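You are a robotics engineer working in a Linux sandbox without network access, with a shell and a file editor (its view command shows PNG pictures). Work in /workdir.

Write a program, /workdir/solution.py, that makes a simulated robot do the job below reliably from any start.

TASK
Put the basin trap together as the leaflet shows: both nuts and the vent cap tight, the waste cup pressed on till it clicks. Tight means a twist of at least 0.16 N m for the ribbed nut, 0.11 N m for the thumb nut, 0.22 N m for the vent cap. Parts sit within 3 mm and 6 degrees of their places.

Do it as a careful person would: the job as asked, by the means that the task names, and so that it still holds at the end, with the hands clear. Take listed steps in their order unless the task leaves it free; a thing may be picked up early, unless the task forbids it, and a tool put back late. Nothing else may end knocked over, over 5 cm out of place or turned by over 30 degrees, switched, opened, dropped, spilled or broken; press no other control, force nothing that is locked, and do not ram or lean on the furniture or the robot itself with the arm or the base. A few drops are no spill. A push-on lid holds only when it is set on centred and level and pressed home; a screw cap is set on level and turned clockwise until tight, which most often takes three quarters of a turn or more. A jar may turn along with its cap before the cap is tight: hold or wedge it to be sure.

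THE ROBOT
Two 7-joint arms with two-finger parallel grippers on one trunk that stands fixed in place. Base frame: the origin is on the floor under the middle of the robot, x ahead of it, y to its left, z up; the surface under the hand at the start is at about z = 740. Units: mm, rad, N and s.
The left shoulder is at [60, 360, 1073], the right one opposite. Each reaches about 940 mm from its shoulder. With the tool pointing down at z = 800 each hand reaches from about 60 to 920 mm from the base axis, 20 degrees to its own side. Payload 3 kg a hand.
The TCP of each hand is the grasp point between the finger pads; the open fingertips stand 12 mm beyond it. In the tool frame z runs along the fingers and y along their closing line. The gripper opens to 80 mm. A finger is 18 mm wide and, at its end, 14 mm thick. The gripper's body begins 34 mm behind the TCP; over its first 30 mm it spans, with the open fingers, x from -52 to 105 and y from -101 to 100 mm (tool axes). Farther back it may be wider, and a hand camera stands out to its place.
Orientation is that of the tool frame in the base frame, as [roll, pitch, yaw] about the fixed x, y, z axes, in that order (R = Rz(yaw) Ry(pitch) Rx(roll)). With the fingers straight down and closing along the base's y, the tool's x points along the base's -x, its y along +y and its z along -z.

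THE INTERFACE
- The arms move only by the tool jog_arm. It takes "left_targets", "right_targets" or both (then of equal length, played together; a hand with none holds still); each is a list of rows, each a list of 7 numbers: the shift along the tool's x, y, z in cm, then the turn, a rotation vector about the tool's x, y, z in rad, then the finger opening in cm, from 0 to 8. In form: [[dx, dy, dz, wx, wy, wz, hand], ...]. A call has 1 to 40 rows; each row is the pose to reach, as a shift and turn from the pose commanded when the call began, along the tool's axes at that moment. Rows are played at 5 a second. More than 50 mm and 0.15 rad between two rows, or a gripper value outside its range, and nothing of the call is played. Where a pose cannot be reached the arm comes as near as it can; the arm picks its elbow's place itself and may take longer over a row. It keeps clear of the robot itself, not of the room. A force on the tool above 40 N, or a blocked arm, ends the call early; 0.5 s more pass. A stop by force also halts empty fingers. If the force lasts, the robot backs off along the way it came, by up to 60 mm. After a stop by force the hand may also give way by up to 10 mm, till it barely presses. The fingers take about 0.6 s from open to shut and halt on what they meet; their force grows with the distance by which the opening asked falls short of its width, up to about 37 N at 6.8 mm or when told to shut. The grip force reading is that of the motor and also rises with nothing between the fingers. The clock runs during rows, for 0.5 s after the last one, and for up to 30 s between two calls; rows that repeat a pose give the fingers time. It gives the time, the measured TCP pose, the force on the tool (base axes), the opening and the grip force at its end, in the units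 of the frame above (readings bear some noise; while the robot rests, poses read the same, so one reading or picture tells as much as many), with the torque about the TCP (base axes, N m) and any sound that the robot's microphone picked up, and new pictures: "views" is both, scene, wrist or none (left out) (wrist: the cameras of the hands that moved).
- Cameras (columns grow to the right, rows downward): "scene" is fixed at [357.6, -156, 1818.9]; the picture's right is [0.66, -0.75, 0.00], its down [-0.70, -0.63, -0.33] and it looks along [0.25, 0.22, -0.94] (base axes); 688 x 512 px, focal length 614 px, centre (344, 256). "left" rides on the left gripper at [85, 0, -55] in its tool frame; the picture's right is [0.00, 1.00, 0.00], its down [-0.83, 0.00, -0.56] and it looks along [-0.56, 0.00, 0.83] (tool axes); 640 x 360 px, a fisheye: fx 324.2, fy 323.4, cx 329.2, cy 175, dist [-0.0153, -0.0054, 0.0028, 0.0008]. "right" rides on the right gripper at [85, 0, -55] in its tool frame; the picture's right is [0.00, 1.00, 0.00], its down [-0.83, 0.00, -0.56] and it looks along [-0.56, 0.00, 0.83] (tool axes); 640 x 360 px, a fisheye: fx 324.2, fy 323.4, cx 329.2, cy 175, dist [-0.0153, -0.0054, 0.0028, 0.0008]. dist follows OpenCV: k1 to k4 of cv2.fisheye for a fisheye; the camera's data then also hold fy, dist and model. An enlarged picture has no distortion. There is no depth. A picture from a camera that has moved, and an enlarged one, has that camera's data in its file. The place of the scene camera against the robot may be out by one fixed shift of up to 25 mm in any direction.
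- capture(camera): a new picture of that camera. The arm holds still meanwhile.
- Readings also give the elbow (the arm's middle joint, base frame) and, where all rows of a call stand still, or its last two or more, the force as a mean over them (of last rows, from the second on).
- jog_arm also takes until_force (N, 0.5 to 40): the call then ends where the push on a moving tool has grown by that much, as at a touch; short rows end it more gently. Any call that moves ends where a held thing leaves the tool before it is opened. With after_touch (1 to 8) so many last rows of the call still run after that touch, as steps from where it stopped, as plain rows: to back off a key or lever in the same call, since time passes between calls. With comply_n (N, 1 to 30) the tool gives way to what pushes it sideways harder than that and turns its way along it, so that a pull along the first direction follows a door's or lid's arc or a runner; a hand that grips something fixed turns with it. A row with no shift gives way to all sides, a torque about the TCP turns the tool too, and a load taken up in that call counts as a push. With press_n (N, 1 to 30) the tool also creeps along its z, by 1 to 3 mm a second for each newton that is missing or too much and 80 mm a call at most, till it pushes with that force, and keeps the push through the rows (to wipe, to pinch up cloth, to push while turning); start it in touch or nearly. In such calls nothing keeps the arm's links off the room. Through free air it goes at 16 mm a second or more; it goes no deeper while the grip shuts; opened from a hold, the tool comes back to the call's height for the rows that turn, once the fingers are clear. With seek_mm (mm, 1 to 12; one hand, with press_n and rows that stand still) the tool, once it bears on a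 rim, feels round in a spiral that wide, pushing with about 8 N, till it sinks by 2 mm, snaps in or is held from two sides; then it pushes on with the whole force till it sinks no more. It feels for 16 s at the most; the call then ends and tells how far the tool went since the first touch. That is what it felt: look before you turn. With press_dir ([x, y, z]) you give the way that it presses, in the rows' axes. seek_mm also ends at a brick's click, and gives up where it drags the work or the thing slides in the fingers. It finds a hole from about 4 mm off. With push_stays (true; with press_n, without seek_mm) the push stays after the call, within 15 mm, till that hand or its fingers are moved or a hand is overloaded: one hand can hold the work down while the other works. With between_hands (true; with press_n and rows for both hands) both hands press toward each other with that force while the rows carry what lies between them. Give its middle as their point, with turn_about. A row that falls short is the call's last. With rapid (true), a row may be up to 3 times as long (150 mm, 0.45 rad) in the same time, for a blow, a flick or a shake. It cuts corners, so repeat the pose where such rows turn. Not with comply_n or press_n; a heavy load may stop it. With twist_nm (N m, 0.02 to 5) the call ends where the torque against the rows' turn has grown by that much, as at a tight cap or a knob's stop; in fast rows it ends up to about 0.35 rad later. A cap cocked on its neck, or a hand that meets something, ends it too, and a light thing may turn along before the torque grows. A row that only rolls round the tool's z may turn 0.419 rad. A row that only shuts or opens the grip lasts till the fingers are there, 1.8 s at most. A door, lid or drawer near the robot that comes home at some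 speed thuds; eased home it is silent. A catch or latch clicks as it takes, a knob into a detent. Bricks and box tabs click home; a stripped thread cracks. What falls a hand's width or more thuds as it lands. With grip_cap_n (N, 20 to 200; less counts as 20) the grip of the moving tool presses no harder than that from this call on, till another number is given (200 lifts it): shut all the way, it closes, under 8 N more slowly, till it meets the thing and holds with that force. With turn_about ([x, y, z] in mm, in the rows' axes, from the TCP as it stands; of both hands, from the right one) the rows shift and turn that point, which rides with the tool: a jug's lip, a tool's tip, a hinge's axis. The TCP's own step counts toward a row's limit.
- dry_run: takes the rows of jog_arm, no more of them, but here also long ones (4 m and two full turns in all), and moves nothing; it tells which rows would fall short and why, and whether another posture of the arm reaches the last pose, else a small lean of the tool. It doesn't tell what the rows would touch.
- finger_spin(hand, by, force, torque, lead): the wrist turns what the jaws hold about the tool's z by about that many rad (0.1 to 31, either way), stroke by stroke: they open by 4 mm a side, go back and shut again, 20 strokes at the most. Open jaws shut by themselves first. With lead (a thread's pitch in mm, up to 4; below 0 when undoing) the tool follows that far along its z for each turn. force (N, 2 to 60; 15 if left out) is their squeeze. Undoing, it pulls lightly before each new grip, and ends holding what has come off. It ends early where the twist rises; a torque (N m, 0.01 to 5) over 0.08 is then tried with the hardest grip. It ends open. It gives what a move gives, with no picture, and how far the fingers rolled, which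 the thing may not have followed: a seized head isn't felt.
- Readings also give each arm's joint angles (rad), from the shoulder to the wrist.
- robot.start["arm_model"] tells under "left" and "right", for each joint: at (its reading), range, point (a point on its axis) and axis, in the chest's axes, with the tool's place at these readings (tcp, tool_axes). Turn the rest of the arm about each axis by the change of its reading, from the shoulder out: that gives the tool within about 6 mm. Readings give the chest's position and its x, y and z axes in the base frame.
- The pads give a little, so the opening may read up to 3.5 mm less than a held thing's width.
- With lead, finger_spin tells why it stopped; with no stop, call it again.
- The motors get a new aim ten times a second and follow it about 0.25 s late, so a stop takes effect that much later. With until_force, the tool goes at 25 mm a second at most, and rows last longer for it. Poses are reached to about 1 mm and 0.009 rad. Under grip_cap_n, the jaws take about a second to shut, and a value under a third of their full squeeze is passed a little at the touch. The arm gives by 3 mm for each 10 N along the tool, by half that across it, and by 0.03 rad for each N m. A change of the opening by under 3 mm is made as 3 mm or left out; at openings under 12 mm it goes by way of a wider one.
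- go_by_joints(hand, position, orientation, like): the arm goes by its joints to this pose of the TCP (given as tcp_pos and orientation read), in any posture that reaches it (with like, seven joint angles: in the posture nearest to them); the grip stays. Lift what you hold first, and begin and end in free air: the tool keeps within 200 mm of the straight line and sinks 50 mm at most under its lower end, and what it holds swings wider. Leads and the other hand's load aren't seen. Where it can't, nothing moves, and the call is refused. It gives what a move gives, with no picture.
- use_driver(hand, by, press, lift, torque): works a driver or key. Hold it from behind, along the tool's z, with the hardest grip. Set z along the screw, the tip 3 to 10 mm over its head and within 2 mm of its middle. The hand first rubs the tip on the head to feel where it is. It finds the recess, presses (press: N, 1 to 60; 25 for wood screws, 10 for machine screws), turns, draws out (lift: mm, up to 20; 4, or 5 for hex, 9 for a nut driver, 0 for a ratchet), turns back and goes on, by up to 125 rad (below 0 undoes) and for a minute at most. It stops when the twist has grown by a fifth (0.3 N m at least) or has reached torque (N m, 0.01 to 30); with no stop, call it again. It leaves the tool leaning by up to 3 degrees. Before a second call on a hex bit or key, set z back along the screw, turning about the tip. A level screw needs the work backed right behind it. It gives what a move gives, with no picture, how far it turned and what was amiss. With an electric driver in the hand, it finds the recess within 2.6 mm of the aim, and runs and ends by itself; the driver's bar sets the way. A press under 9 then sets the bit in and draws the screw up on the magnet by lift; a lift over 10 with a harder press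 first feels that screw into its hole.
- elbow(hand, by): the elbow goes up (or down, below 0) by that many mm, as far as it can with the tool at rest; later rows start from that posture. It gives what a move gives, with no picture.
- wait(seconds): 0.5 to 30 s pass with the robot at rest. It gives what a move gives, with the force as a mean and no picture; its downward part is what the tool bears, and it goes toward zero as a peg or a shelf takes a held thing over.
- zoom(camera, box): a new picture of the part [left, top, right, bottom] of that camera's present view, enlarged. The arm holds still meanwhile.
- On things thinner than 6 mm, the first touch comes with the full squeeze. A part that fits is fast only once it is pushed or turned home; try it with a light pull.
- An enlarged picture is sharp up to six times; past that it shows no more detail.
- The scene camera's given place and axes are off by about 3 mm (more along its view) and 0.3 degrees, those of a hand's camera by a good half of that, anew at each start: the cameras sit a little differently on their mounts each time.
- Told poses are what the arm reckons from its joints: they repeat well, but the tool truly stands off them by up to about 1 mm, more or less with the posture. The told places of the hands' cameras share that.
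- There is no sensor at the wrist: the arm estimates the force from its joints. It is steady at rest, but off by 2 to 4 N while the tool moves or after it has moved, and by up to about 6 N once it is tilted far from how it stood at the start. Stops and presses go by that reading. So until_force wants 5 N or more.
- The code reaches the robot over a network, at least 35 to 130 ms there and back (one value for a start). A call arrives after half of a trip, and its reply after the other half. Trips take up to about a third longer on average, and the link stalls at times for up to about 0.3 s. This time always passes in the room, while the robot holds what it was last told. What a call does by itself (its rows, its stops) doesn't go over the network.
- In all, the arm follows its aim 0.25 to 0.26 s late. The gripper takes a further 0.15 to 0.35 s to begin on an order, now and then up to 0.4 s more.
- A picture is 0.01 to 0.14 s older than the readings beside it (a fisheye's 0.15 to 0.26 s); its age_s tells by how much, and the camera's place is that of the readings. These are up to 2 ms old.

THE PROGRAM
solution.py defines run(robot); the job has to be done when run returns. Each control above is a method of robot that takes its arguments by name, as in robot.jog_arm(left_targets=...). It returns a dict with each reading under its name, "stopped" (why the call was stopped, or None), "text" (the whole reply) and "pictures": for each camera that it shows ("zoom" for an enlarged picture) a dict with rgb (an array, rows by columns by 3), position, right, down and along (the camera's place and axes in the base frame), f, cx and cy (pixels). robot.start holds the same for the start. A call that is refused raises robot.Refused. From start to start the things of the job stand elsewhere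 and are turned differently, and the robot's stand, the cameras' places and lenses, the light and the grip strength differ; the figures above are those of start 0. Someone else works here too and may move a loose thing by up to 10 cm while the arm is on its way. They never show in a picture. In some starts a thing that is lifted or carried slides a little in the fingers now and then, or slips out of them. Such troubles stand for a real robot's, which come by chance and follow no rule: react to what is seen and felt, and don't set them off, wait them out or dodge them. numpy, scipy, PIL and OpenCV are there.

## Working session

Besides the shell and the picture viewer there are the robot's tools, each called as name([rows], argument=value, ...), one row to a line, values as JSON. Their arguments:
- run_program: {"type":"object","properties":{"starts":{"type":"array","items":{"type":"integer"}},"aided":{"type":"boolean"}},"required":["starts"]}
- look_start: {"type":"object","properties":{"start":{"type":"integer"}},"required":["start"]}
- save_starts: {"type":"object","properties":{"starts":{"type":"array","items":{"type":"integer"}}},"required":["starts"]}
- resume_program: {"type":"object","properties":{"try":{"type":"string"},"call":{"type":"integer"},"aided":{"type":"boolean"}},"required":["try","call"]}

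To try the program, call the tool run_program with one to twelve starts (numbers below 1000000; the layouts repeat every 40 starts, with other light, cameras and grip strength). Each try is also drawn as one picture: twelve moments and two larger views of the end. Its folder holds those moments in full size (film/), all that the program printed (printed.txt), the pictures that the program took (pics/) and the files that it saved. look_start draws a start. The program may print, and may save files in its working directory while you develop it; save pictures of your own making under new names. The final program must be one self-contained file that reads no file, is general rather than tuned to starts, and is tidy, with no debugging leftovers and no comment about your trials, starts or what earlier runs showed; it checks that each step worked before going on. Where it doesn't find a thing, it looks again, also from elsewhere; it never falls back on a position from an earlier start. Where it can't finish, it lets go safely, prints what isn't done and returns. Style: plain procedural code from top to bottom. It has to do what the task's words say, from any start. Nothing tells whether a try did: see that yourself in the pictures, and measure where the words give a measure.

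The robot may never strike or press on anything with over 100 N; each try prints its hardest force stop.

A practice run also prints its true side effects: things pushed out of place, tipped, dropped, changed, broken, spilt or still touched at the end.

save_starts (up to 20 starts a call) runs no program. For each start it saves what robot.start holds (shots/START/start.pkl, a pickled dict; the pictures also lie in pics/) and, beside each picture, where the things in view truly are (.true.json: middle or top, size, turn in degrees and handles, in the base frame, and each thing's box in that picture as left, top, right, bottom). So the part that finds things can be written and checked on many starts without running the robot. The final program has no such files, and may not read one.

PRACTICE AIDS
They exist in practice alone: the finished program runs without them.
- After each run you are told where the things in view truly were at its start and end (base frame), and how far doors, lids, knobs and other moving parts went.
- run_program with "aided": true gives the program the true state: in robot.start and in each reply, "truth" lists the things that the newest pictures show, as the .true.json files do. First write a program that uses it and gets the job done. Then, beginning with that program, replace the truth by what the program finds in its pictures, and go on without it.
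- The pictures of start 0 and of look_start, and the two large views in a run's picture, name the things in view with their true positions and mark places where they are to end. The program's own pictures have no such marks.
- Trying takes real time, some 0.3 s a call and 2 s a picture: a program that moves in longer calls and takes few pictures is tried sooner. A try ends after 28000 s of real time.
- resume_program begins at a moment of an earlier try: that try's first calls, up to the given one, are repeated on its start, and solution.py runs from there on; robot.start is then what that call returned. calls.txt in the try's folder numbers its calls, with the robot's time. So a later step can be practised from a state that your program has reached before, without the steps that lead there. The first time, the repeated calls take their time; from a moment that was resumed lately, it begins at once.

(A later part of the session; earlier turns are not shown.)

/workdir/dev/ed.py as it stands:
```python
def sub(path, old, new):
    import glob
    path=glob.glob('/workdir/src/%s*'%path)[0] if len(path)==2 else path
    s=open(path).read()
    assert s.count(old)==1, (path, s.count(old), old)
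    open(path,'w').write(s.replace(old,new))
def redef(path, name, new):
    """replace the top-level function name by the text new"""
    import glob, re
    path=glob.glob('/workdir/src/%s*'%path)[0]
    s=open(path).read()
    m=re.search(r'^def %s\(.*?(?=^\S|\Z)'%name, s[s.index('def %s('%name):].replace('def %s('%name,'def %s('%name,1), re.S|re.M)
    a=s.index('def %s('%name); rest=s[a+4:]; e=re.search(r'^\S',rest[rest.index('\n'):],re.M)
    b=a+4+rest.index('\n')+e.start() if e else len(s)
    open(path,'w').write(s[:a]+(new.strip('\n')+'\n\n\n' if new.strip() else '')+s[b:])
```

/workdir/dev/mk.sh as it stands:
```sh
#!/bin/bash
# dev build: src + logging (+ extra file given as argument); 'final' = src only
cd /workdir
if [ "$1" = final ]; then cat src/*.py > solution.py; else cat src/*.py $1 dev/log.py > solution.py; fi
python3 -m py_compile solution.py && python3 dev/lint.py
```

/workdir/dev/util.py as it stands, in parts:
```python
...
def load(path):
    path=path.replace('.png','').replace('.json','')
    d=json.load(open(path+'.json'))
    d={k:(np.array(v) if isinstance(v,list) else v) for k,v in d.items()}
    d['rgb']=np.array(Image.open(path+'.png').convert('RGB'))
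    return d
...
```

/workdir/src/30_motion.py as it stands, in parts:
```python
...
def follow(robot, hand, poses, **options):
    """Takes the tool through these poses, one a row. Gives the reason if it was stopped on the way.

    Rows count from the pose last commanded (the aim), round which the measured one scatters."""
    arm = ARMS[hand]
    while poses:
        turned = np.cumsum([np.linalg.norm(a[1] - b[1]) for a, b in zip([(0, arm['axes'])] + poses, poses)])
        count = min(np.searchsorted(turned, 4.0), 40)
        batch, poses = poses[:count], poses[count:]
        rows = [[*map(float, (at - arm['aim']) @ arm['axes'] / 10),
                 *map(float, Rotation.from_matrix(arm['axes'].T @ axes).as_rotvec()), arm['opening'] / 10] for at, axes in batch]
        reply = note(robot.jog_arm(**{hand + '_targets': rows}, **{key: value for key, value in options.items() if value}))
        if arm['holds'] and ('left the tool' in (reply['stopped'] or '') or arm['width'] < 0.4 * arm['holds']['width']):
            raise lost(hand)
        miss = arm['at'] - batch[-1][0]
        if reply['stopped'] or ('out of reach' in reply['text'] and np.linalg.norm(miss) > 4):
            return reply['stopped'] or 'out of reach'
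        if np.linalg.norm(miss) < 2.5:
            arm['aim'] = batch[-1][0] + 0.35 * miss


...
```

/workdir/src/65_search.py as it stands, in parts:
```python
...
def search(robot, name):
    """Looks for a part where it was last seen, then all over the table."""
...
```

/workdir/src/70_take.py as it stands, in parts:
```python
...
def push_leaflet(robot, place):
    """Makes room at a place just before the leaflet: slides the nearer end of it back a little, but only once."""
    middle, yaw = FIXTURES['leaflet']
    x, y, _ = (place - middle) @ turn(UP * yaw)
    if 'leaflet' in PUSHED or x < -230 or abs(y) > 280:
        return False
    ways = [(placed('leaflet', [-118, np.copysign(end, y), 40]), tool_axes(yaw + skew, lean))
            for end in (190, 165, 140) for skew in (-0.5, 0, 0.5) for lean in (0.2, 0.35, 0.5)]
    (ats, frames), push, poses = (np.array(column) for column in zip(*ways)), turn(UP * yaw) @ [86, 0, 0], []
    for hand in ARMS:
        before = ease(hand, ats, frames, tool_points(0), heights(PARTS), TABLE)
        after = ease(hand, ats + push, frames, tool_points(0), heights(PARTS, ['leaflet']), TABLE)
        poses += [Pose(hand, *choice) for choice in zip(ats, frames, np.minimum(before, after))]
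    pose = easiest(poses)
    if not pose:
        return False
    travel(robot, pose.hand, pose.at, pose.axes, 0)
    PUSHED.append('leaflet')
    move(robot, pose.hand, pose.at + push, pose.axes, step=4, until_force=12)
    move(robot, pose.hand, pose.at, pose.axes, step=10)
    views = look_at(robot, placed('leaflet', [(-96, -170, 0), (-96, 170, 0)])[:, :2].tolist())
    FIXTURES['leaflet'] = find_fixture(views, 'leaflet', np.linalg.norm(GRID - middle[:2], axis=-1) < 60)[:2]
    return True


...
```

```bash
cd /workdir; cut -c1-230 runs/029_start43/log.txt | head -150
```

```text
[0 t0] == survey 
[21 t47]   -> pipe[504, 312, 740]0.74 washer[618, 94, 757]0.73 nut[463, 2, 740]0.67 ring[626, 334, 757]0.70 seat[480, -483, 740]0.70 float[527, -443, 740]0.80 cap[409, -361, 740]0.78 cup[402, 133, 740]0.73 gasket[621, 173, 757]0.5
[21 t47]   -> {'trap': ([588.0, -79.0], 0.0), 'board': ([618.0, 209.0], -0.03), 'leaflet': ([804.0, -169.0], -0.07)}
[21 t47] == calibrate left
[24 t62]   FIT 1 calibrate inlet [590.23 -35.53 864.21] d(tool) [-1.7 -2.1  0.8] tilt [0.  0.3] up 0 share 0.84 sup 40  
[26 t67]   FIT 2 calibrate inlet [588.79 -33.29 864.07] d(tool) [0.6 0.9 0.9] tilt [0.1 0.1] up 0 share 0.87 sup 41  
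[28 t72]   FIT 3 calibrate inlet [591.25 -32.43 863.97] d(tool) [ 3.3 -1.5  1. ] tilt [ 0.  -0.1] up 0 share 0.89 sup 45  
[28 t72]   -> [-0.77  1.52 -0.92]
[28 t72] == calibrate right
[34 t86]   FIT 4 calibrate vent [ 589.61 -124.48  884.62] d(tool) [1.7 0.1 0.4] tilt [ 0.  -0.2] up 0 share 0.98 sup 48  
[36 t91]   FIT 5 calibrate vent [ 590.1  -124.56  884.38] d(tool) [-0.2 -2.2  0.6] tilt [-0.2 -0.2] up 0 share 0.98 sup 46  
[38 t96]   FIT 6 calibrate vent [ 589.87 -124.93  884.4 ] d(tool) [-2.1  0.1  0.6] tilt [ 0.1 -0.1] up 0 share 0.97 sup 43  
[38 t96]   -> [ 0.22  0.19 -0.54]
[42 t108]   FIT 7 measure_necks inlet [590.61 -34.22 865.51] d(tool) [-0.6  2.6 -0.5] tilt [0.  0.2] up 0 share 0.91 sup 38  
[45 t112]   FIT 8 measure_necks vent [ 590.58 -124.51  886.23] d(tool) [-0.6  2.6 -1.2] tilt [0.3 0.1] up 0 share 0.97 sup 40  
[49 t126]   FIT 9 measure_necks inlet [589.5  -35.12 864.13] d(tool) [1.1 0.9 0.9] tilt [ 0.1 -0.2] up 0 share 0.95 sup 50  
[49 t126] == bring thumb
[53 t149] push_leaflet<bring  l [785.   22.9 781.8] w 0.0 F [-1.4  1.   2.4] {'until_force': 12} 
[54 t152] push_leaflet<bring  l [699.8  29.3 779.1] w 0.0 F [-1.5 -2.  -0.4]  
[63 t181]   FIT 10 aim_at thumb [ 663.38 -103.24  739.01] d(tool) [1.6 0.1 0.7] tilt [-11.7   0.1] up 0 share 0.97 sup 42 col 0.88  true [662.0, -104.0, 746.0] tilt 0
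[64 t182] take<bring  r [ 664.  -104.4  773.5] w 39.1 F [-2.6  0.2  1.2]  
[65 t184] take<bring  r [ 664.5 -104.2  759.9] w 39.1 F [-1.6 -0.1  0.9] {'until_force': 8} 
[66 t185] take<bring  r [ 664.5 -104.2  760. ] w 23.7 F [-1.7 -0.3  1.1]  
[67 t187] take<bring  r [ 664.3 -104.1  785.5] w 23.7 F [-0.3  0.3 -0.6]  
[70 t196] put_down<bring  r [ 449.1 -102.6  760. ] w 23.7 F [-1.6  0.7  1.7] {'until_force': 6} ['TOUCH']
[71 t198] let_go<put_down  r [ 449.1 -102.6  760. ] w 36.7 F [-1.3  1.   1.2]  
[72 t200] let_go<put_down  r [ 448.7 -102.4  785.4] w 36.7 F [-2.5  0.5 -0.7]  
[72 t200]   -> True
[72 t200] == mount pipe
[76 t211]   FIT 11 aim_at pipe [505.08 311.97 739.78] d(tool) [-0.7  0.8  0.2] tilt [ 0. -0.] up 0 share 0.98 sup 99 col 0.91  true [505.0, 311.0, 782.0] tilt 0
[77 t213] take<fetch  l [505.9 312.  843.5] w 46.0 F [ 0.7 -1.9 -1. ]  
[78 t215] take<fetch  l [505.4 311.8 815.2] w 46.0 F [-0.8 -1.7 -1.2] {'until_force': 8} 
[79 t217] take<fetch  l [505.5 311.8 815. ] w 31.2 F [-0.8 -1.3 -1.4]  
[80 t218] take<fetch  l [504.3 312.1 838.9] w 31.2 F [-0.2 -1.5 -2.8]  
[83 t224]   FIT 12 check_load pipe [589.63 -34.61 905.6 ] d(tool) [-0.5  0.5  0.5] tilt [ 0.  -0.1] up 0 share 0.97 sup 66 col 0.96  true [589.0, -35.0, 949.0] tilt 0
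[84 t224]   FIT 13 set_on inlet [590.75 -33.79 865.33] d(tool) [ 0.4  0.2 -0.3] tilt [-0.1  0.1] up 0 share 0.85 sup 30  
[85 t226] set_on<mount  l [589.4 -34.2 944.5] w 31.2 F [-0.8 -2.  -1.6]  
[86 t229] set_on<mount  l [590.1 -34.3 909.6] w 31.2 F [-0.7 -0.7 -1.3] {'until_force': 6} ['TOUCH']
[87 t231] let_go<set_on  l [590.1 -34.3 909.7] w 44.2 F [-0.7 -0.8 -1.3]  
[88 t233] let_go<set_on  l [589.8 -34.  944.5] w 44.2 F [-1.6 -1.4 -3.1]  
[88 t233] == in_place left pipe
[91 t236]   FIT 14 in_place pipe [590.73 -33.44 834.48] d(tool) [0.8 0.2 0. ] tilt [-0.3 -0. ] up 0 share 0.94 sup 56 col 0.97  true [590.0, -35.0, 877.0] tilt 0
[91 t236]   -> True
[91 t236] == mount washer
[93 t241]   FIT 15 aim_at washer [618.45  93.86 756.24] d(tool) [-0.3  0.4  0.8] tilt [ 0.4 -0.1] up 0 share 0.98 sup 69 col 0.82  true [618.0, 93.0, 761.0] tilt 0
[94 t242] take<fetch  l [634.  101.4 784.1] w 14.8 F [-1.7 -1.3 -2.7]  
[95 t244] take<fetch  l [635.3 101.6 768.9] w 14.8 F [-0.7 -1.3 -2.7] {'until_force': 5} ['TOUCH']
[96 t245] take<fetch  l [634.   99.5 771.3] w 14.8 F [-0.2 -2.2 -2. ]  
[97 t247] take<fetch  l [634.2 100.3 770.6] w 5.3 F [ 1.3 -1.7 -1.9]  
[98 t248] take<fetch  l [634.8  99.8 795.4] w 5.3 F [-1.7 -1.3 -3. ]  
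[101 t253]   FIT 16 check_load washer [589.24 -33.58 959.09] d(tool) [-0.  -0.7  0.8] tilt [-0.2  0. ] up 6 share 1.00 sup 46 col 0.92  true [588.0, -34.0, 964.0] tilt 6
[102 t253]   FIT 17 set_on pipe [590.45 -33.47 834.64] d(tool) [ 0.2 -0.1 -0.1] tilt [-0.3  5.9] up 0 share 0.94 sup 42 col 0.96  true [590.0, -35.0, 877.0] tilt 0
[103 t256] set_on<mount  l [604.4 -31.5 941. ] w 5.3 F [-1.1 -0.6 -1.6]  
[104 t257] set_on<mount  l [604.7 -31.2 936.4] w 5.3 F [-0.5 -0.4 -1.8]  
[105 t258] set_on<mount  l [605.6 -31.4 936.3] w 5.3 F [ 0.1 -1.1 -1.5]  
[106 t259] set_on<mount  l [606.9 -31.6 932.7] w 5.3 F [-0.3 -1.2  0. ] {'until_force': 6} 
[107 t260] set_on<mount  l [607.4 -31.2 932.2] w 5.3 F [ 1.1 -1.   0. ]  
[108 t262] let_go<set_on  l [608.2 -30.9 933.4] w 17.9 F [ 2.8 -0.5  3. ]  
[109 t264] let_go<set_on  l [607.  -31.5 966.9] w 18.3 F [-2.  -0.3 -3.3]  
[109 t264] == in_place left washer
[111 t266]   FIT 18 in_place washer [590.43 -34.71 864.61] d(tool) [-0.5 -0.3  0.4] tilt [-0.1 -0.1] up 0 share 0.88 sup 39 col 0.92  true [590.0, -35.0, 869.0] tilt 0
[111 t266]   -> True
[111 t266] == mount nut
[114 t273]   FIT 19 aim_at nut [464.58   1.5  739.71] d(tool) [-1.   1.3  0.3] tilt [-0.2 -0.1] up 0 share 0.98 sup 78 col 0.93  true [464.0, 1.0, 753.0] tilt 0
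[115 t274] take<fetch  l [464.7   1.4 782.6] w 65.7 F [-0.1  0.7 -1.9]  
[116 t276] take<fetch  l [464.6   1.6 769.2] w 65.7 F [-0.5 -0.6 -2. ] {'until_force': 8} 
[117 t277] take<fetch  l [464.7   1.7 769.3] w 51.4 F [-0.4 -1.  -1.8]  
[118 t279] take<fetch  l [464.    2.3 794.2] w 51.4 F [-1.3 -1.  -4.1]  
[121 t284]   FIT 20 check_load nut [591.46 -33.23 959.25] d(tool) [-0.7  0.4  0.5] tilt [ 0.2 -0.3] up 0 share 0.98 sup 69 col 0.93  true [591.0, -34.0, 972.0] tilt 0
[122 t284]   FIT 21 set_on pipe [590.61 -33.88 834.97] d(tool) [-0.2  0.  -0.5] tilt [-0.1 -0. ] up 0 share 0.92 sup 25 col 0.98  true [590.0, -35.0, 877.0] tilt 0
[123 t286] set_on<mount  l [590.2 -33.6 952.9] w 51.4 F [ 0.5 -1.5 -2.7]  
[124 t290] set_on<mount  l [590.1 -33.9 889.7] w 51.4 F [ 0.6  0.  -2.3] {'until_force': 6} ['TOUCH']
[125 t298] spin<set_on finger_spin l [590.6 -35.3 888.4] w 65.3 F [ 0.6  0.1 -1.7] {'by': 3, 'torque': 0.3, 'lead': 3} ['fingers rolled: 3.002', 'strokes: 2']
[126 t301] let_go<set_on  l [590.6 -35.3 888.4] w 78.3 F [ 0.5  0.1 -1.7]  
[127 t302] let_go<set_on  l [590.6 -35.4 923.7] w 78.3 F [-0.8  0.  -1.8]  
[131 t314] screw_tight<finish  l [590.2 -34.4 885.8] w 65.3 F [-2.4  0.2 -0.7] {'until_force': 5} ['TOUCH']
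[132 t316] screw_tight<finish  l [590.3 -34.3 885.8] w 50.8 F [-2.2  0.3 -1.2]  
[133 t391] spin<screw_tight finger_spin l [590.4 -34.9 886.3] w 64.7 F [ 0.8 -0.5 -2.3] {'by': 20, 'torque': 0.3} ['fingers rolled: 15.795', 'strokes: 8', 'stopped: the twist at the wrist rose to the torque asked for']
[134 t392] screw_tight<finish  l [590.4 -34.9 886.3] w 64.7 F [ 0.8 -0.5 -2.3]  
[135 t394] screw_tight<finish  l [590.6 -33.5 950. ] w 64.7 F [-1.4 -0.7 -2.3]  
[135 t394] == in_place left nut
[137 t397]   FIT 22 in_place nut [590.47 -34.38 851.36] d(tool) [-0.1 -0.2  0.1] tilt [ 0.2 -0.3] up 0 share 0.82 sup 32 col 0.95  true [590.0, -35.0, 864.0] tilt 0
[137 t397]   -> True
[137 t397] == mount ring
[140 t403]   FIT 23 aim_at ring [626.51 333.78 756.73] d(tool) [-0.5  0.2  0.3] tilt [0.  0.1] up 0 share 0.98 sup 71 col 0.97  true [626.0, 333.0, 759.0] tilt 0
[141 t405] take<fetch  l [640.8 347.5 783.9] w 15.7 F [-1.2  0.6 -2.3]  
[142 t406] take<fetch  l [640.8 347.3 769.3] w 15.7 F [-0.1 -0.5 -3.3] {'until_force': 5} ['TOUCH']
[143 t408] take<fetch  l [640.8 348.  770.3] w 15.7 F [-0.3  0.4 -2.4]  
[144 t410] take<fetch  l [641.5 347.6 770.3] w 5.5 F [-0.2  0.3 -2.2]  
[145 t411] take<fetch  l [641.7 348.1 795.8] w 5.5 F [ 0.5 -0.6 -2.9]  
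[148 t418]   FIT 24 check_load ring [ 590.28 -124.14  926.26] d(tool) [0.1 0.4 0.5] tilt [-0.1  0. ] up 7 share 0.99 sup 53 col 0.85  true [590.0, -125.0, 929.0] tilt 7
[149 t418]   FIT 25 set_on vent [ 590.71 -124.31  885.57] d(tool) [ 0.2  0.2 -0.6] tilt [-0.1  6.6] up 0 share 0.87 sup 53  
[150 t420] set_on<mount  l [ 606.7 -123.1  907.1] w 5.5 F [ 2.1 -1.3 -1.4]  
[151 t422] set_on<mount  l [ 607.1 -123.3  901.9] w 5.5 F [ 1.2 -0.3 -2.6]  
[152 t423] set_on<mount  l [ 609.1 -123.1  901. ] w 5.5 F [ 1.5 -0.2 -2. ]  
[153 t424] set_on<mount  l [ 608.6 -124.4  899.2] w 5.5 F [ 2.3 -0.9 -1.4] {'until_force': 6} ['TOUCH']
[154 t425] set_on<mount  l [ 609.7 -123.6  898.6] w 5.5 F [ 0.1 -0.6  0.9]  
[155 t427] let_go<set_on  l [ 609.6 -123.6  898.6] w 17.4 F [ 0.5 -0.9 -0.4]  
[156 t428] let_go<set_on  l [ 610.2 -123.2  933.2] w 17.4 F [-0.3  0.7 -2.7]  
[156 t428] == in_place left ring
[158 t430]   FIT 26 in_place ring [ 591.14 -123.99  867.48] d(tool) [ 0.5  0.6 -0.5] tilt [-0.2  0.2] up 0 share 0.94 sup 48 col 0.86  true [591.0, -125.0, 870.0] tilt 0
[158 t430]   -> True
[158 t430] == mount seat
[162 t444]   FIT 27 aim_at seat [ 478.4  -483.79  739.72] d(tool) [1.8 0.1 0.3] tilt [-0.1 -0. ] up 0 share 0.99 sup 66 col 0.89  true [478.0, -485.0, 752.0] tilt 0
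[163 t446] take<fetch  r [ 477.1 -485.1  781.9] w 46.7 F [ 1.2 -0.3  0. ]  
[164 t447] take<fetch  r [ 476.5 -484.6  767.4] w 46.7 F [0.4 0.4 1.5] {'until_force': 8} 
[165 t449] take<fetch  r [ 477.2 -485.   767.6] w 30.8 F [-0.9  0.3  2. ]  
[166 t450] take<fetch  r [ 476.9 -485.   793. ] w 30.8 F [ 0.  -0.7  1.1]  
[169 t456]   FIT 28 check_load seat [ 590.04 -124.59  925.58] d(tool) [-0.6 -0.2  0.7] tilt [0.5 0.2] up 1 share 0.92 sup 42 col 0.86  true [589.0, -126.0, 938.0] tilt 0
[170 t456]   FIT 29 set_on vent [ 590.89 -123.8   885.02] d(tool) [-0.8 -0.  -0. ] tilt [-0.1  0.3] up 0 share 0.93 sup 55  
[171 t459] set_on<mount  r [ 589.4 -125.7  917.4] w 30.8 F [-1.9  0.4  1.1]  
[172 t460] set_on<mount  r [ 589.7 -125.8  899.4] w 30.8 F [-1.7 -1.   4.8] {'until_force': 6} 
[173 t462] let_go<set_on  r [ 589.7 -125.8  899.4] w 43.8 F [-1.2 -1.   1.5]  
[174 t464] let_go<set_on  r [ 589.7 -126.1  934.2] w 43.8 F [-1.2 -0.3  0.8]  
[174 t464] == in_place right seat
[177 t466]   FIT 30 in_place seat [ 590.43 -125.27  872.05] d(tool) [ 0.8 -0.1 -1.3] tilt [-0.2 -0.2] up 0 share 0.92 sup 51 col 0.84  true [590.0, -125.0, 883.0] tilt 0
[177 t466]   -> True
[177 t466] == mount float
[179 t472]   FIT 31 aim_at float [ 527.17 -443.94  739.29] d(tool) [ 0.4 -0.9  0.7] tilt [ 0.2 -0.1] up 0 share 0.99 sup 51 col 0.96  true [526.0, -445.0, 756.0] tilt 0
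[180 t473] take<fetch  r [ 525.8 -445.3  790.9] w 25.7 F [-0.3  0.7  0.1]  
[181 t475] take<fetch  r [ 525.5 -445.4  773.9] w 25.7 F [0.1 0.  0.2] {'until_force': 8} 
[182 t476] take<fetch  r [ 525.6 -445.5  774.1] w 11.1 F [-0.3 -1.   0.7]  
[183 t478] take<fetch  r [ 525.4 -444.5  799.7] w 11.1 F [-0.9 -0.2  1.9]  
[186 t483]   FIT 32 check_load float [ 591.03 -123.41  932.2 ] d(tool) [-0.7 -0.   0.8] tilt [ 0.2 -0.2] up 0 share 0.96 sup 23 col 0.90  true [590.0, -124.0, 950.0] tilt 1
[187 t483]   FIT 33 set_on seat [ 590.72 -124.98  872.29] d(tool) [ 0.9 -0.1 -1.6] tilt [0.5 0.1] up 0 share 0.90 sup 48 col 0.83  true [590.0, -125.0, 883.0] tilt 0
[188 t486] set_on<mount  r [ 589.4 -126.7  931.2] w 11.1 F [-0.6  2.5  2.5]  
[189 t488] set_on<mount  r [ 589.6 -126.2  909.1] w 11.1 F [-0.6  0.3  0.8] {'until_force': 6} ['TOUCH']
[190 t490] let_go<set_on  r [ 589.7 -126.1  909.1] w 24.1 F [-0.1  1.   0.6]  
[191 t492] let_go<set_on  r [ 589.3 -126.3  944. ] w 24.1 F [0.7 0.1 1. ]  
[191 t492] == in_place right float
[194 t494]   FIT 34 in_place float [ 590.52 -124.67  874.45] d(tool) [ 0.2 -0.  -0.5] tilt [-0.3 -0.3] up 0 share 0.98 sup 30 col 0.97  true [590.0, -126.0, 891.0] tilt 0
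[194 t494]   -> True
[194 t494] == mount cap
[196 t499]   FIT 35 aim_at cap [ 409.08 -361.73  739.82] d(tool) [ 0.5 -0.6  0.2] tilt [ 0.2 -0.1] up 0 share 0.99 sup 46 col 0.92  true [408.0, -363.0, 761.0] tilt 0
[197 t501] take<fetch  r [ 407.2 -362.5  800.3] w 60.1 F [-0.1  0.4  1.2]  
[198 t503] take<fetch  r [ 407.7 -362.4  773.7] w 60.1 F [-0.5  0.1  2.4] {'until_force': 8} 
[199 t505] take<fetch  r [ 407.9 -362.5  775.1] w 45.1 F [-1.   0.5  6.1]  
[200 t506] take<fetch  r [ 407.4 -362.6  799.1] w 45.1 F [ 1.4  1.4 -0.5]  
[203 t512]   FIT 36 check_load cap [ 591.53 -125.07  947.75] d(tool) [-0.3  0.1  1.1] tilt [ 0.1 -0.1] up 0 share 0.99 sup 30 col 0.94  true [591.0, -126.0, 969.0] tilt 0
[204 t512]   FIT 37 set_on seat [ 590.29 -125.3   872.54] d(tool) [ 1.3  0.1 -1.8] tilt [-0.2 -0.3] up 0 share 0.91 sup 42 col 0.69  true [590.0, -126.0, 883.0] tilt 0
[205 t514] set_on<mount  r [ 589.6 -127.6  947.1] w 45.1 F [-1.4  1.   2. ]  
[206 t517] set_on<mount  r [ 589.8 -126.5  919.3] w 45.1 F [0.6 0.2 3.8] {'until_force': 6} ['TOUCH']
[207 t525] spin<set_on finger_spin r [ 589.8 -123.8  918.2] w 68.0 F [-1.9  0.7  0.3] {'by': 3, 'torque': 0.36, 'lead': 3} ['fingers rolled: 3.002', 'strokes: 2']
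[208 t527] let_go<set_on  r [ 589.8 -123.8  918.2] w 80.0 F [-1.9  0.8  0.3]  
[209 t528] let_go<set_on  r [ 589.9 -123.9  953.4] w 80.0 F [-0.7  0.1  0.8]  
[212 t538] screw_tight<finish  r [ 589.3 -126.3  917.1] w 61.0 F [-1.3  2.   0.8] {'until_force': 5} 
[213 t540] screw_tight<finish  r [ 589.2 -126.3  917.1] w 44.6 F [-1.5  2.1  0.9]  
[214 t616] spin<screw_tight finger_spin r [ 589.5 -124.9  907.7] w 67.9 F [0.2 0.9 1.3] {'by': 20, 'torque': 0.36, 'lead': 3} ['fingers rolled: 16.65', 'strokes: 8', 'stopped: the twist at the wrist rose to the torque asked for']
[215 t617] screw_tight<finish  r [ 589.5 -124.9  907.7] w 67.9 F [0.2 0.8 1.3]  
[216 t618] screw_tight<finish  r [ 589.6 -125.9  945.7] w 67.9 F [-0.7 -0.3  1.1]  
```

View /workdir/runs/029_start43/film.png

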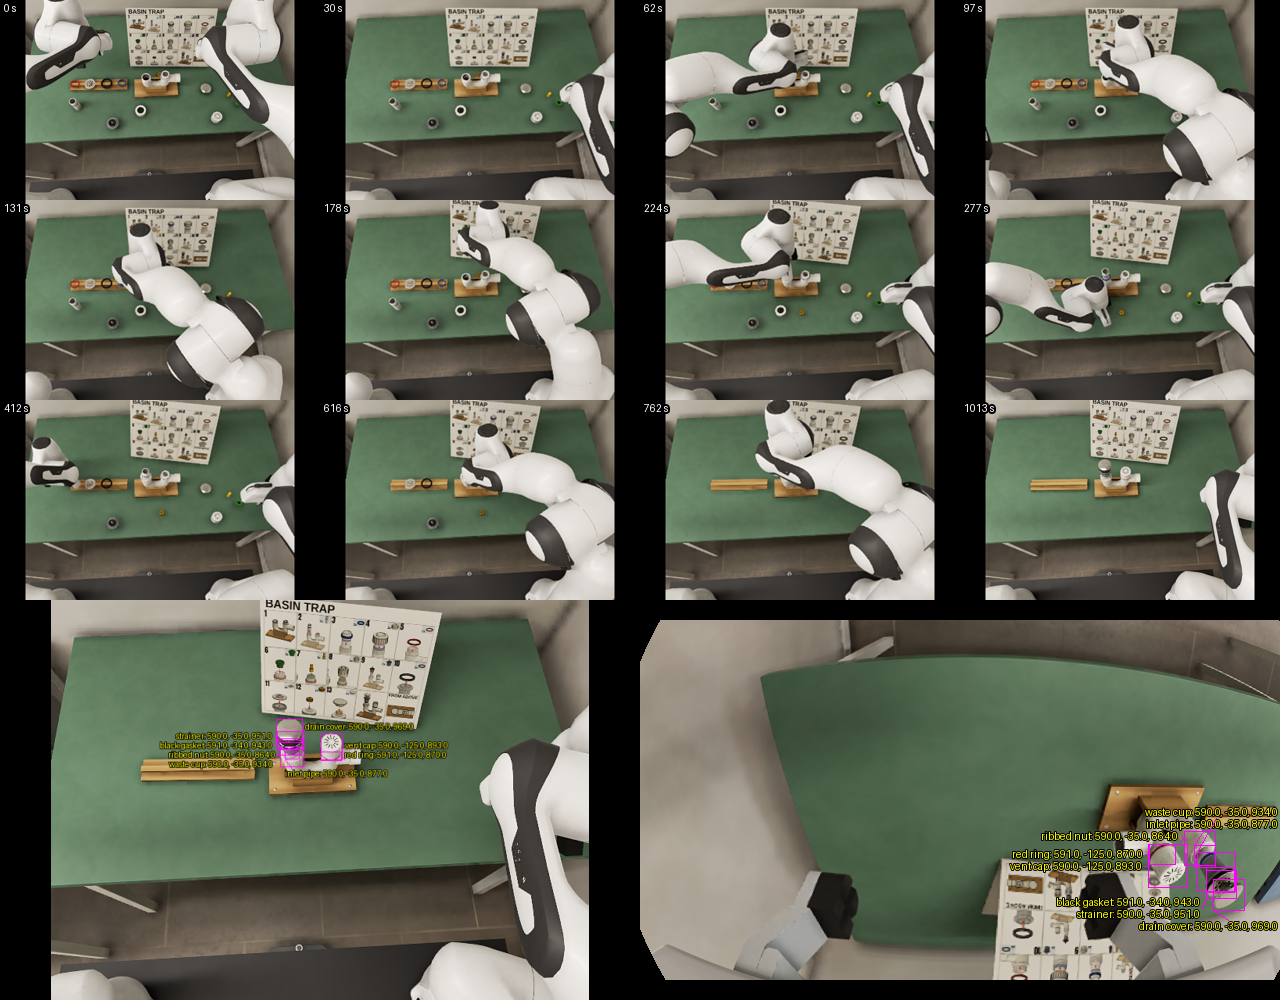

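```bash
cd /workdir; cut -c1-230 runs/029_start43/log.txt | tail -n +151; grep -rh -o "{[^{]*leaflet[^}]*}" runs/029_start43/pics/*.json 2>/dev/null | sed -n '1p;$p'; ls runs/029_start43/pics | head -5; python3 - <<'E'
import pickle,glob
for f in sorted(glob.glob('/workdir/runs/029_start43/state_*.pkl'),key=lambda f:int(f.split('_')[-1][:-4]))[:2]: print(f,pickle.load(open(f,'rb'))['FIXTURES']['leaflet'])
E
```

```text
[216 t618] == in_place right cap
[219 t621]   FIT 38 in_place cap [ 590.69 -124.43  872.82] d(tool) [-0.1 -0.1  0.2] tilt [-0.2  0.3] up 0 share 0.99 sup 34 col 0.92  true [590.0, -125.0, 893.0] tilt 0
[219 t621]   -> True
[219 t621] == mount cup
[223 t633]   FIT 39 aim_at cup [402.31 132.31 740.57] d(tool) [-0.7  0.2 -0.6] tilt [-0.2 -0. ] up 0 share 0.96 sup 126 col 0.84  true [402.0, 131.0, 774.0] tilt 0
[224 t634] take<fetch  l [402.8 132.1 825.5] w 70.3 F [-0.7 -1.7 -1.8]  
[225 t637] take<fetch  l [402.5 131.7 780.8] w 70.3 F [-1.6 -2.5 -1.3] {'until_force': 8} 
[226 t640] take<fetch  l [402.6 131.8 780.4] w 55.2 F [-0.4 -2.6 -1.9]  
[227 t641] take<fetch  l [402.1 132.2 805.9] w 55.2 F [ 0.3 -1.7 -1.5]  
[230 t646]   FIT 40 check_load cup [590.45 -33.37 960.25] d(tool) [ 0.3  0.6 -0.8] tilt [-0.3 -0.2] up 0 share 0.92 sup 93 col 0.86  true [590.0, -34.0, 994.0] tilt 0
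[231 t646]   FIT 41 set_on pipe [590.95 -34.7  834.76] d(tool) [-1.1  0.2 -0.3] tilt [-0.   0.2] up 0 share 0.93 sup 29 col 0.98  true [590.0, -36.0, 877.0] tilt 0
[232 t649] set_on<mount  l [590.1 -36.  962.3] w 55.2 F [-1.3 -0.9 -3. ]  
[233 t651] set_on<mount  l [590.3 -35.5 941.6] w 55.2 F [-0.3 -1.  -1.6] {'until_force': 6} ['TOUCH']
[234 t653] let_go<set_on  l [590.2 -35.5 941.6] w 68.2 F [-0.4 -1.1 -2. ]  
[235 t654] let_go<set_on  l [590.1 -35.1 976.6] w 68.2 F [-2.  -0.2 -3.1]  
[238 t659] press_down<finish  l [ 590.7  -33.6 1006.8] w 43.3 F [-0.4 -2.7 -2.4]  
[239 t664] press_down<finish  l [591.5 -34.  952.4] w 43.3 F [-1.  -0.3 -0.3] {'until_force': 30} ['heard: snap', 'TOUCH']
[240 t666] press_down<finish  l [ 590.   -33.1 1006.9] w 43.3 F [-0.1 -0.8 -3.5]  
[240 t666] == in_place left cup
[243 t669]   FIT 42 in_place cup [590.33 -34.13 900.91] d(tool) [ 0.1 -0.3 -0.8] tilt [-0.1 -0. ] up 0 share 0.89 sup 94 col 0.90  true [590.0, -36.0, 934.0] tilt 0
[243 t669]   -> True
[243 t669] == mount gasket
[245 t674]   FIT 43 aim_at gasket [621.06 172.02 756.69] d(tool) [-0.9 -0.4  0.3] tilt [-0.1  0.1] up 0 share 0.99 sup 76 col 0.84  true [620.0, 171.0, 760.0] tilt 0
[246 t676] take<fetch  l [641.6 183.3 783.9] w 18.3 F [-1.3 -0.1 -2.4]  
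[247 t678] take<fetch  l [641.6 182.7 769.1] w 18.3 F [-3.1 -0.9 -1.3] {'until_force': 5} ['TOUCH']
[248 t679] take<fetch  l [642.4 182.9 770.2] w 18.3 F [-2.6 -1.  -1.6]  
[249 t680] take<fetch  l [642.7 183.  770.3] w 8.1 F [-2.2 -0.9 -1.6]  
[250 t682] take<fetch  l [642.7 183.1 795.9] w 8.1 F [-0.3 -0.3 -0.6]  
[253 t687]   FIT 44 check_load gasket [ 590.12  -34.45 1007.3 ] d(tool) [0.3 0.3 0.4] tilt [ 0.  -0.4] up 0 share 0.99 sup 64 col 0.77  true [589.0, -35.0, 1011.0] tilt 0
[254 t687]   FIT 45 set_on cup [590.41 -34.73 900.55] d(tool) [ 0.4  0.1 -0.4] tilt [ 0.2 -0.6] up 0 share 0.86 sup 52 col 0.90  true [590.0, -36.0, 934.0] tilt 0
[255 t690] set_on<mount  l [613.7 -31.5 983.9] w 8.1 F [-2.3 -1.2 -1.1]  
[256 t692] set_on<mount  l [614.2 -32.6 957.2] w 8.1 F [ 0.2 -1.8  1.9] {'until_force': 6} 
[257 t694] let_go<set_on  l [616.7 -31.8 957.7] w 15.9 F [-0.3 -2.1  4.1]  
[258 t695] let_go<set_on  l [616.5 -31.5 989.8] w 16.0 F [-2.9 -1.8 -2.3]  
[258 t695] == in_place left gasket
[261 t698]   FIT 46 in_place gasket [591.25 -33.95 940.18] d(tool) [ 0.2  0.7 -0.9] tilt [-0.2 -0.4] up 0 share 0.91 sup 67 col 0.87  true [591.0, -35.0, 943.0] tilt 0
[261 t698]   -> True
[261 t698] == mount strainer
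[264 t704]   FIT 47 aim_at strainer [624.34 256.77 756.75] d(tool) [-1.5  1.8  0.2] tilt [-0.3 -0.2] up 0 share 0.87 sup 58 col 0.72  true [624.0, 256.0, 762.0] tilt 0
[265 t706] take<fetch  l [623.7 256.6 786.5] w 30.9 F [-0.9 -1.5 -1.8]  
[266 t707] take<fetch  l [624.7 256.9 772.9] w 30.9 F [-0.9 -1.7 -2.8] {'until_force': 8} 
[267 t709] take<fetch  l [624.6 256.9 773. ] w 15.0 F [-0.8 -1.7 -2.8]  
[268 t710] take<fetch  l [623.5 256.8 797.8] w 15.0 F [-0.5 -0.9 -3.5]  
[271 t715]   FIT 48 check_load strainer [ 589.98  -35.57 1006.98] d(tool) [ 0.6  0.5 -0.1] tilt [-0.1  0.1] up 0 share 0.77 sup 30 col 0.83  true [589.0, -36.0, 1012.0] tilt 0
[272 t715]   FIT 49 set_on cup [590.5  -34.1  900.73] d(tool) [ 1.   0.3 -0.6] tilt [0.2 0.2] up 0 share 0.88 sup 54 col 0.92  true [590.0, -35.0, 934.0] tilt 0
[273 t718] set_on<mount  l [590.  -35.4 986.2] w 15.0 F [-3.1 -0.9 -2.1]  
[274 t720] set_on<mount  l [590.2 -35.8 961.8] w 15.0 F [-2.7 -0.8 -1. ] {'until_force': 6} ['TOUCH']
[275 t722] let_go<set_on  l [590.2 -35.8 961.8] w 27.9 F [-2.9 -0.7 -1.3]  
[276 t724] let_go<set_on  l [590.2 -35.2 997.1] w 27.9 F [-1.6 -1.  -0.3]  
[276 t724] == in_place left strainer
[279 t727]   FIT 50 in_place strainer [590.46 -34.92 945.92] d(tool) [-0.7 -0.3 -0.5] tilt [-0.1 -0.4] up 0 share 0.90 sup 64 col 0.87  true [590.0, -36.0, 952.0] tilt 0
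[279 t727]   -> True
[279 t727] == mount thumb
[283 t741]   FIT 51 aim_at thumb [ 450.95 -100.06  739.47] d(tool) [-0.8  0.2  0.5] tilt [0. 0.] up 0 share 0.95 sup 41 col 0.84  true [451.0, -101.0, 746.0] tilt 0
[284 t742] take<fetch  r [ 449.  -101.9  770.7] w 39.0 F [-0.8  1.3 -0.7]  
[285 t744] take<fetch  r [ 449.5 -101.1  755.2] w 39.0 F [-1.5 -0.5  0.2] {'until_force': 8} 
[286 t746] take<fetch  r [ 449.5 -101.3  753.9] w 24.1 F [-1.3 -0.6  0.5]  
[287 t747] take<fetch  r [ 449.5 -101.2  780.2] w 24.1 F [-0.3  0.3 -0.7]  
[290 t752]   FIT 52 check_load thumb [ 590.42  -33.98 1006.48] d(tool) [-0.8  0.4  0.8] tilt [-0.1  0. ] up 0 share 1.00 sup 32 col 0.89  true [590.0, -35.0, 1014.0] tilt 0
[291 t752]   FIT 53 set_on cup [590.48 -33.93 899.3 ] d(tool) [-1.2  0.1  0.8] tilt [ 0.2 -0.1] up 0 share 0.93 sup 15 col 0.87  true [590.0, -35.0, 934.0] tilt 0
[292 t755] set_on<mount  r [589.4 -35.6 985.6] w 24.1 F [-1.4 -0.1 -0.5]  
[293 t756] set_on<mount  r [589.4 -35.6 976.6] w 24.1 F [-1.6  1.5  2. ] {'until_force': 6} ['TOUCH']
[294 t758] let_go<set_on  r [589.4 -35.6 976.6] w 37.1 F [-1.6  1.6  1.9]  
[295 t760] let_go<set_on  r [ 589.8  -35.3 1011.9] w 37.1 F [-1.6  0.5 -0.4]  
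[295 t760] == screw_thumb_nut 
[296 t762] park<screw_thumb_nut  r [ 589.6  -35.3 1017.5] w 37.1 F [-1.7  1.9  0.3]  
[297 t768] park<screw_thumb_nut  r [ 350.1 -431.7 1122.3] w 37.1 F [-0.4  0.3  0.8]  
[298 t771] go_by_joints<hold_cup go_by_joints l [ 598.2   34.  1173.2] w 80.0 F [-1.6  1.3 -2.7]  
[299 t775] hold_cup<screw_thumb_nut  l [595.5  34.8 921.8] w 61.9 F [-3.6  0.8 -1.6]  
[300 t779] hold_cup<screw_thumb_nut  l [589.9 -32.9 916.9] w 61.9 F [-1.7  0.3 -2.4] {'until_force': 8} 
[301 t781] hold_cup<screw_thumb_nut  l [589.9 -32.6 917.8] w 40.0 F [-2.5  0.3 -1. ]  
[303 t789] screw_tight<screw_thumb_nut  r [589.1 -35.3 975.7] w 37.1 F [ 1.1 -1.4  1.4] {'until_force': 5} 
[304 t790] screw_tight<screw_thumb_nut  r [588.6 -35.3 975.6] w 24.1 F [ 0.2 -1.2  2. ]  
[305 t855] spin<screw_tight finger_spin r [588.4 -34.7 972.4] w 38.1 F [-0.4  0.1  0.2] {'by': 20, 'torque': 0.2, 'lead': 1} ['fingers rolled: 18.326', 'strokes: 7']
[306 t918] spin<screw_tight finger_spin r [588.3 -35.  969.5] w 37.7 F [-1.3  1.2  1.1] {'by': 20, 'torque': 0.2, 'lead': 1} ['fingers rolled: 15.708', 'strokes: 6']
[307 t953] spin<screw_tight finger_spin r [588.2 -34.9 969.1] w 37.7 F [-1.2  1.6  0.8] {'by': 20, 'torque': 0.2, 'lead': 1} ['fingers rolled: 3.473', 'strokes: 4', 'stopped: the twist at the wrist rose to the torque asked for']
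[308 t954] screw_tight<screw_thumb_nut  r [588.2 -34.9 969.1] w 37.7 F [-1.   1.7  1. ]  
[309 t956] screw_tight<screw_thumb_nut  r [589.4 -35.2 998. ] w 37.7 F [-1.5  0.4  0.5]  
[310 t956] park<screw_thumb_nut  r [ 589.5  -35.5 1003.7] w 37.7 F [-0.2 -0.2  0.7]  
[311 t962] park<screw_thumb_nut  r [ 349.8 -431.1 1122.3] w 37.7 F [-0.6  0.6 -0.6]  
[312 t964] leave_cup<screw_thumb_nut  l [589.8 -32.8 917.8] w 62.1 F [-0.9  1.7 -2.6]  
[313 t966] leave_cup<screw_thumb_nut  l [596.6  34.8 921.9] w 62.1 F [-2.1  0.7 -0.5]  
[314 t969] leave_cup<screw_thumb_nut  l [ 598.    33.3 1173.2] w 62.1 F [-2.   0.8 -3.3]  
[315 t972] go_by_joints<leave_cup go_by_joints l [ 349.8  430.6 1182.4] w 62.1 F [-2.3 -2.1 -2. ]  
[315 t972] == in_place right thumb
[317 t978]   FIT 54 in_place thumb [590.79 -34.24 956.26] d(tool) [-0.  -0.2  0.2] tilt [-0.2  0. ] up 0 share 0.93 sup 42 col 0.90  true [590.0, -35.0, 963.0] tilt 0
[317 t978]   -> True
[317 t978] == mount cover
[319 t984]   FIT 55 aim_at cover [ 568.61 -331.76  739.14] d(tool) [ 0.2 -1.   0.9] tilt [-0.1  0.1] up 0 share 0.95 sup 40 col 0.88  true [568.0, -333.0, 751.0] tilt 0
[320 t985] take<fetch  r [ 566.2 -333.2  778.4] w 67.6 F [-1.4 -0.2  0.6]  
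[321 t987] take<fetch  r [ 566.6 -332.8  757.3] w 67.6 F [-0.8  0.9  2.6] {'until_force': 8} 
[322 t989] take<fetch  r [ 567.6 -333.1  757.5] w 52.5 F [-2.3  0.8  4.6]  
[323 t990] take<fetch  r [ 566.6 -333.   781.7] w 52.5 F [0.  0.3 0.9]  
[326 t996]   FIT 56 check_load cover [ 591.15  -33.48 1008.35] d(tool) [-0.8 -0.3  1. ] tilt [ 0.1 -0.2] up 0 share 1.00 sup 29 col 0.93  true [590.0, -35.0, 1020.0] tilt 0
[327 t996]   FIT 57 set_on thumb [590.71 -34.3  956.6 ] d(tool) [-0.1  0.  -0.1] tilt [-0. -0.] up 0 share 0.91 sup 38 col 0.90  true [590.0, -35.0, 963.0] tilt 0
[328 t998] set_on<mount  r [589.3 -35.6 990.1] w 52.5 F [-1.9 -0.9 -0.4]  
[329 t1000] set_on<mount  r [590.3 -34.9 976.2] w 52.5 F [-2.1  0.3  0.9] {'until_force': 6} ['TOUCH']
[330 t1003] let_go<set_on  r [590.3 -34.9 976.2] w 65.5 F [-2.   0.4  0.7]  
[331 t1004] let_go<set_on  r [ 589.8  -35.4 1011.1] w 65.5 F [-0.1  2.7  2.3]  
[331 t1004] == in_place right cover
[334 t1007]   FIT 58 in_place cover [591.34 -33.75 957.6 ] d(tool) [-0.6 -0.6 -0.6] tilt [-0. -0.] up 0 share 0.98 sup 42 col 0.92  true [590.0, -35.0, 969.0] tilt 0
[334 t1007]   -> True
[335 t1008] park<persist  r [ 589.   -36.1 1028.2] w 80.0 F [0.5 1.6 1.2]  
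[336 t1014] park<persist  r [ 347.8 -430.  1122.4] w 80.0 F [ 0.9 -0.8  1. ]  
[336 t1014] END mounted 12 real 1471 s cpu 53 s
000_left.json
000_left.png
000_right.json
000_right.png
000_scene.json
/workdir/runs/029_start43/state_49.pkl (array([ 804., -169.,  740.]), np.float64(-0.06981317007977318))
/workdir/runs/029_start43/state_72.pkl (array([ 843., -178.,  740.]), np.float64(-0.17453292519943295))
```

```bash
cd /workdir; python3 - <<'E'
import sys; sys.path.insert(0,'dev')
from ed import *
sub('70',"for end in (190, 165, 140)","for end in (190, 170)")
sub('70',"[86, 0, 0]","[78, 0, 0]")
E
cat > dev/dig.py <<'E'
"""digest of a try's log: python3 dev/dig.py runs/NNN_startM ..."""
import sys,re,glob,os
for d in sys.argv[1:]:
    d=glob.glob('/workdir/runs/%s*'%d) if not os.path.isdir(d) else [d]
    for d in sorted(d):
        print('#####',d); cur=''; checks=0
        for l in open(d+'/log.txt'):
            l=l.rstrip(); show=False
            if '== mount' in l: checks=0
            if 'FIT' in l:
                sh=float(re.search(r'share ([\d.]+)',l)[1]); col=re.search(r'col ([\d.]+)',l)
                dt=[float(x) for x in re.search(r'd\(tool\) \[(.*?)\]',l)[1].split()]
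                if 'check_load' in l: checks+=1
                show=sh<0.78 or (col and float(col[1])<0.55) or checks>1 and 'check_load' in l or 'examine' in l or ('calibrate' not in l and 'necks' not in l and max(map(abs,dt))>2.5)
            elif any(k in l for k in('TROUBLE','REFUSED','bring','search','END','Traceback','Error','leant','heard','False','push_leaf','out of reach','fell short')) : show='take<bring' not in l and 'put_down<' not in l or 'leant' in l or 'heard' in l
            elif 'finger_spin' in l: show="'by': 3," not in l or 'stopped' in l
            elif 'stopped' in l: show=True
            elif 'press_down' in l and 'until' in l: show=True
            else:
                m=re.search(r' F \[(.*?)\]',l)
                show=bool(m) and max(abs(float(x)) for x in m[1].split())>8
            if show: print(l[:230].replace('the twist at the wrist rose to the torque asked for','TWIST'))
        print(open(d+'/printed.txt').read()[-700:] if os.path.exists(d+'/printed.txt') else '')
E
python3 dev/dig.py 029; dev/mk.sh
```

```text
##### /workdir/runs/029_start43
[49 t126] == bring thumb
[53 t149] push_leaflet<bring  l [785.   22.9 781.8] w 0.0 F [-1.4  1.   2.4] {'until_force': 12}
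[54 t152] push_leaflet<bring  l [699.8  29.3 779.1] w 0.0 F [-1.5 -2.  -0.4]
[133 t391] spin<screw_tight finger_spin l [590.4 -34.9 886.3] w 64.7 F [ 0.8 -0.5 -2.3] {'by': 20, 'torque': 0.3} ['fingers rolled: 15.795', 'strokes: 8', 'stopped: TWIST']
[214 t616] spin<screw_tight finger_spin r [ 589.5 -124.9  907.7] w 67.9 F [0.2 0.9 1.3] {'by': 20, 'torque': 0.36, 'lead': 3} ['fingers rolled: 16.65', 'strokes: 8', 'stopped: TWIST']
[239 t664] press_down<finish  l [591.5 -34.  952.4] w 43.3 F [-1.  -0.3 -0.3] {'until_force': 30} ['heard: snap', 'TOUCH']
[271 t715]   FIT 48 check_load strainer [ 589.98  -35.57 1006.98] d(tool) [ 0.6  0.5 -0.1] tilt [-0.1  0.1] up 0 share 0.77 sup 30 col 0.83  true [589.0, -36.0, 1012.0] tilt 0
[305 t855] spin<screw_tight finger_spin r [588.4 -34.7 972.4] w 38.1 F [-0.4  0.1  0.2] {'by': 20, 'torque': 0.2, 'lead': 1} ['fingers rolled: 18.326', 'strokes: 7']
[306 t918] spin<screw_tight finger_spin r [588.3 -35.  969.5] w 37.7 F [-1.3  1.2  1.1] {'by': 20, 'torque': 0.2, 'lead': 1} ['fingers rolled: 15.708', 'strokes: 6']
[307 t953] spin<screw_tight finger_spin r [588.2 -34.9 969.1] w 37.7 F [-1.2  1.6  0.8] {'by': 20, 'torque': 0.2, 'lead': 1} ['fingers rolled: 3.473', 'strokes: 4', 'stopped: TWIST']
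[336 t1014] END mounted 12 real 1471 s cpu 53 s
The trap is put together.

unused: []
longest line 138
```

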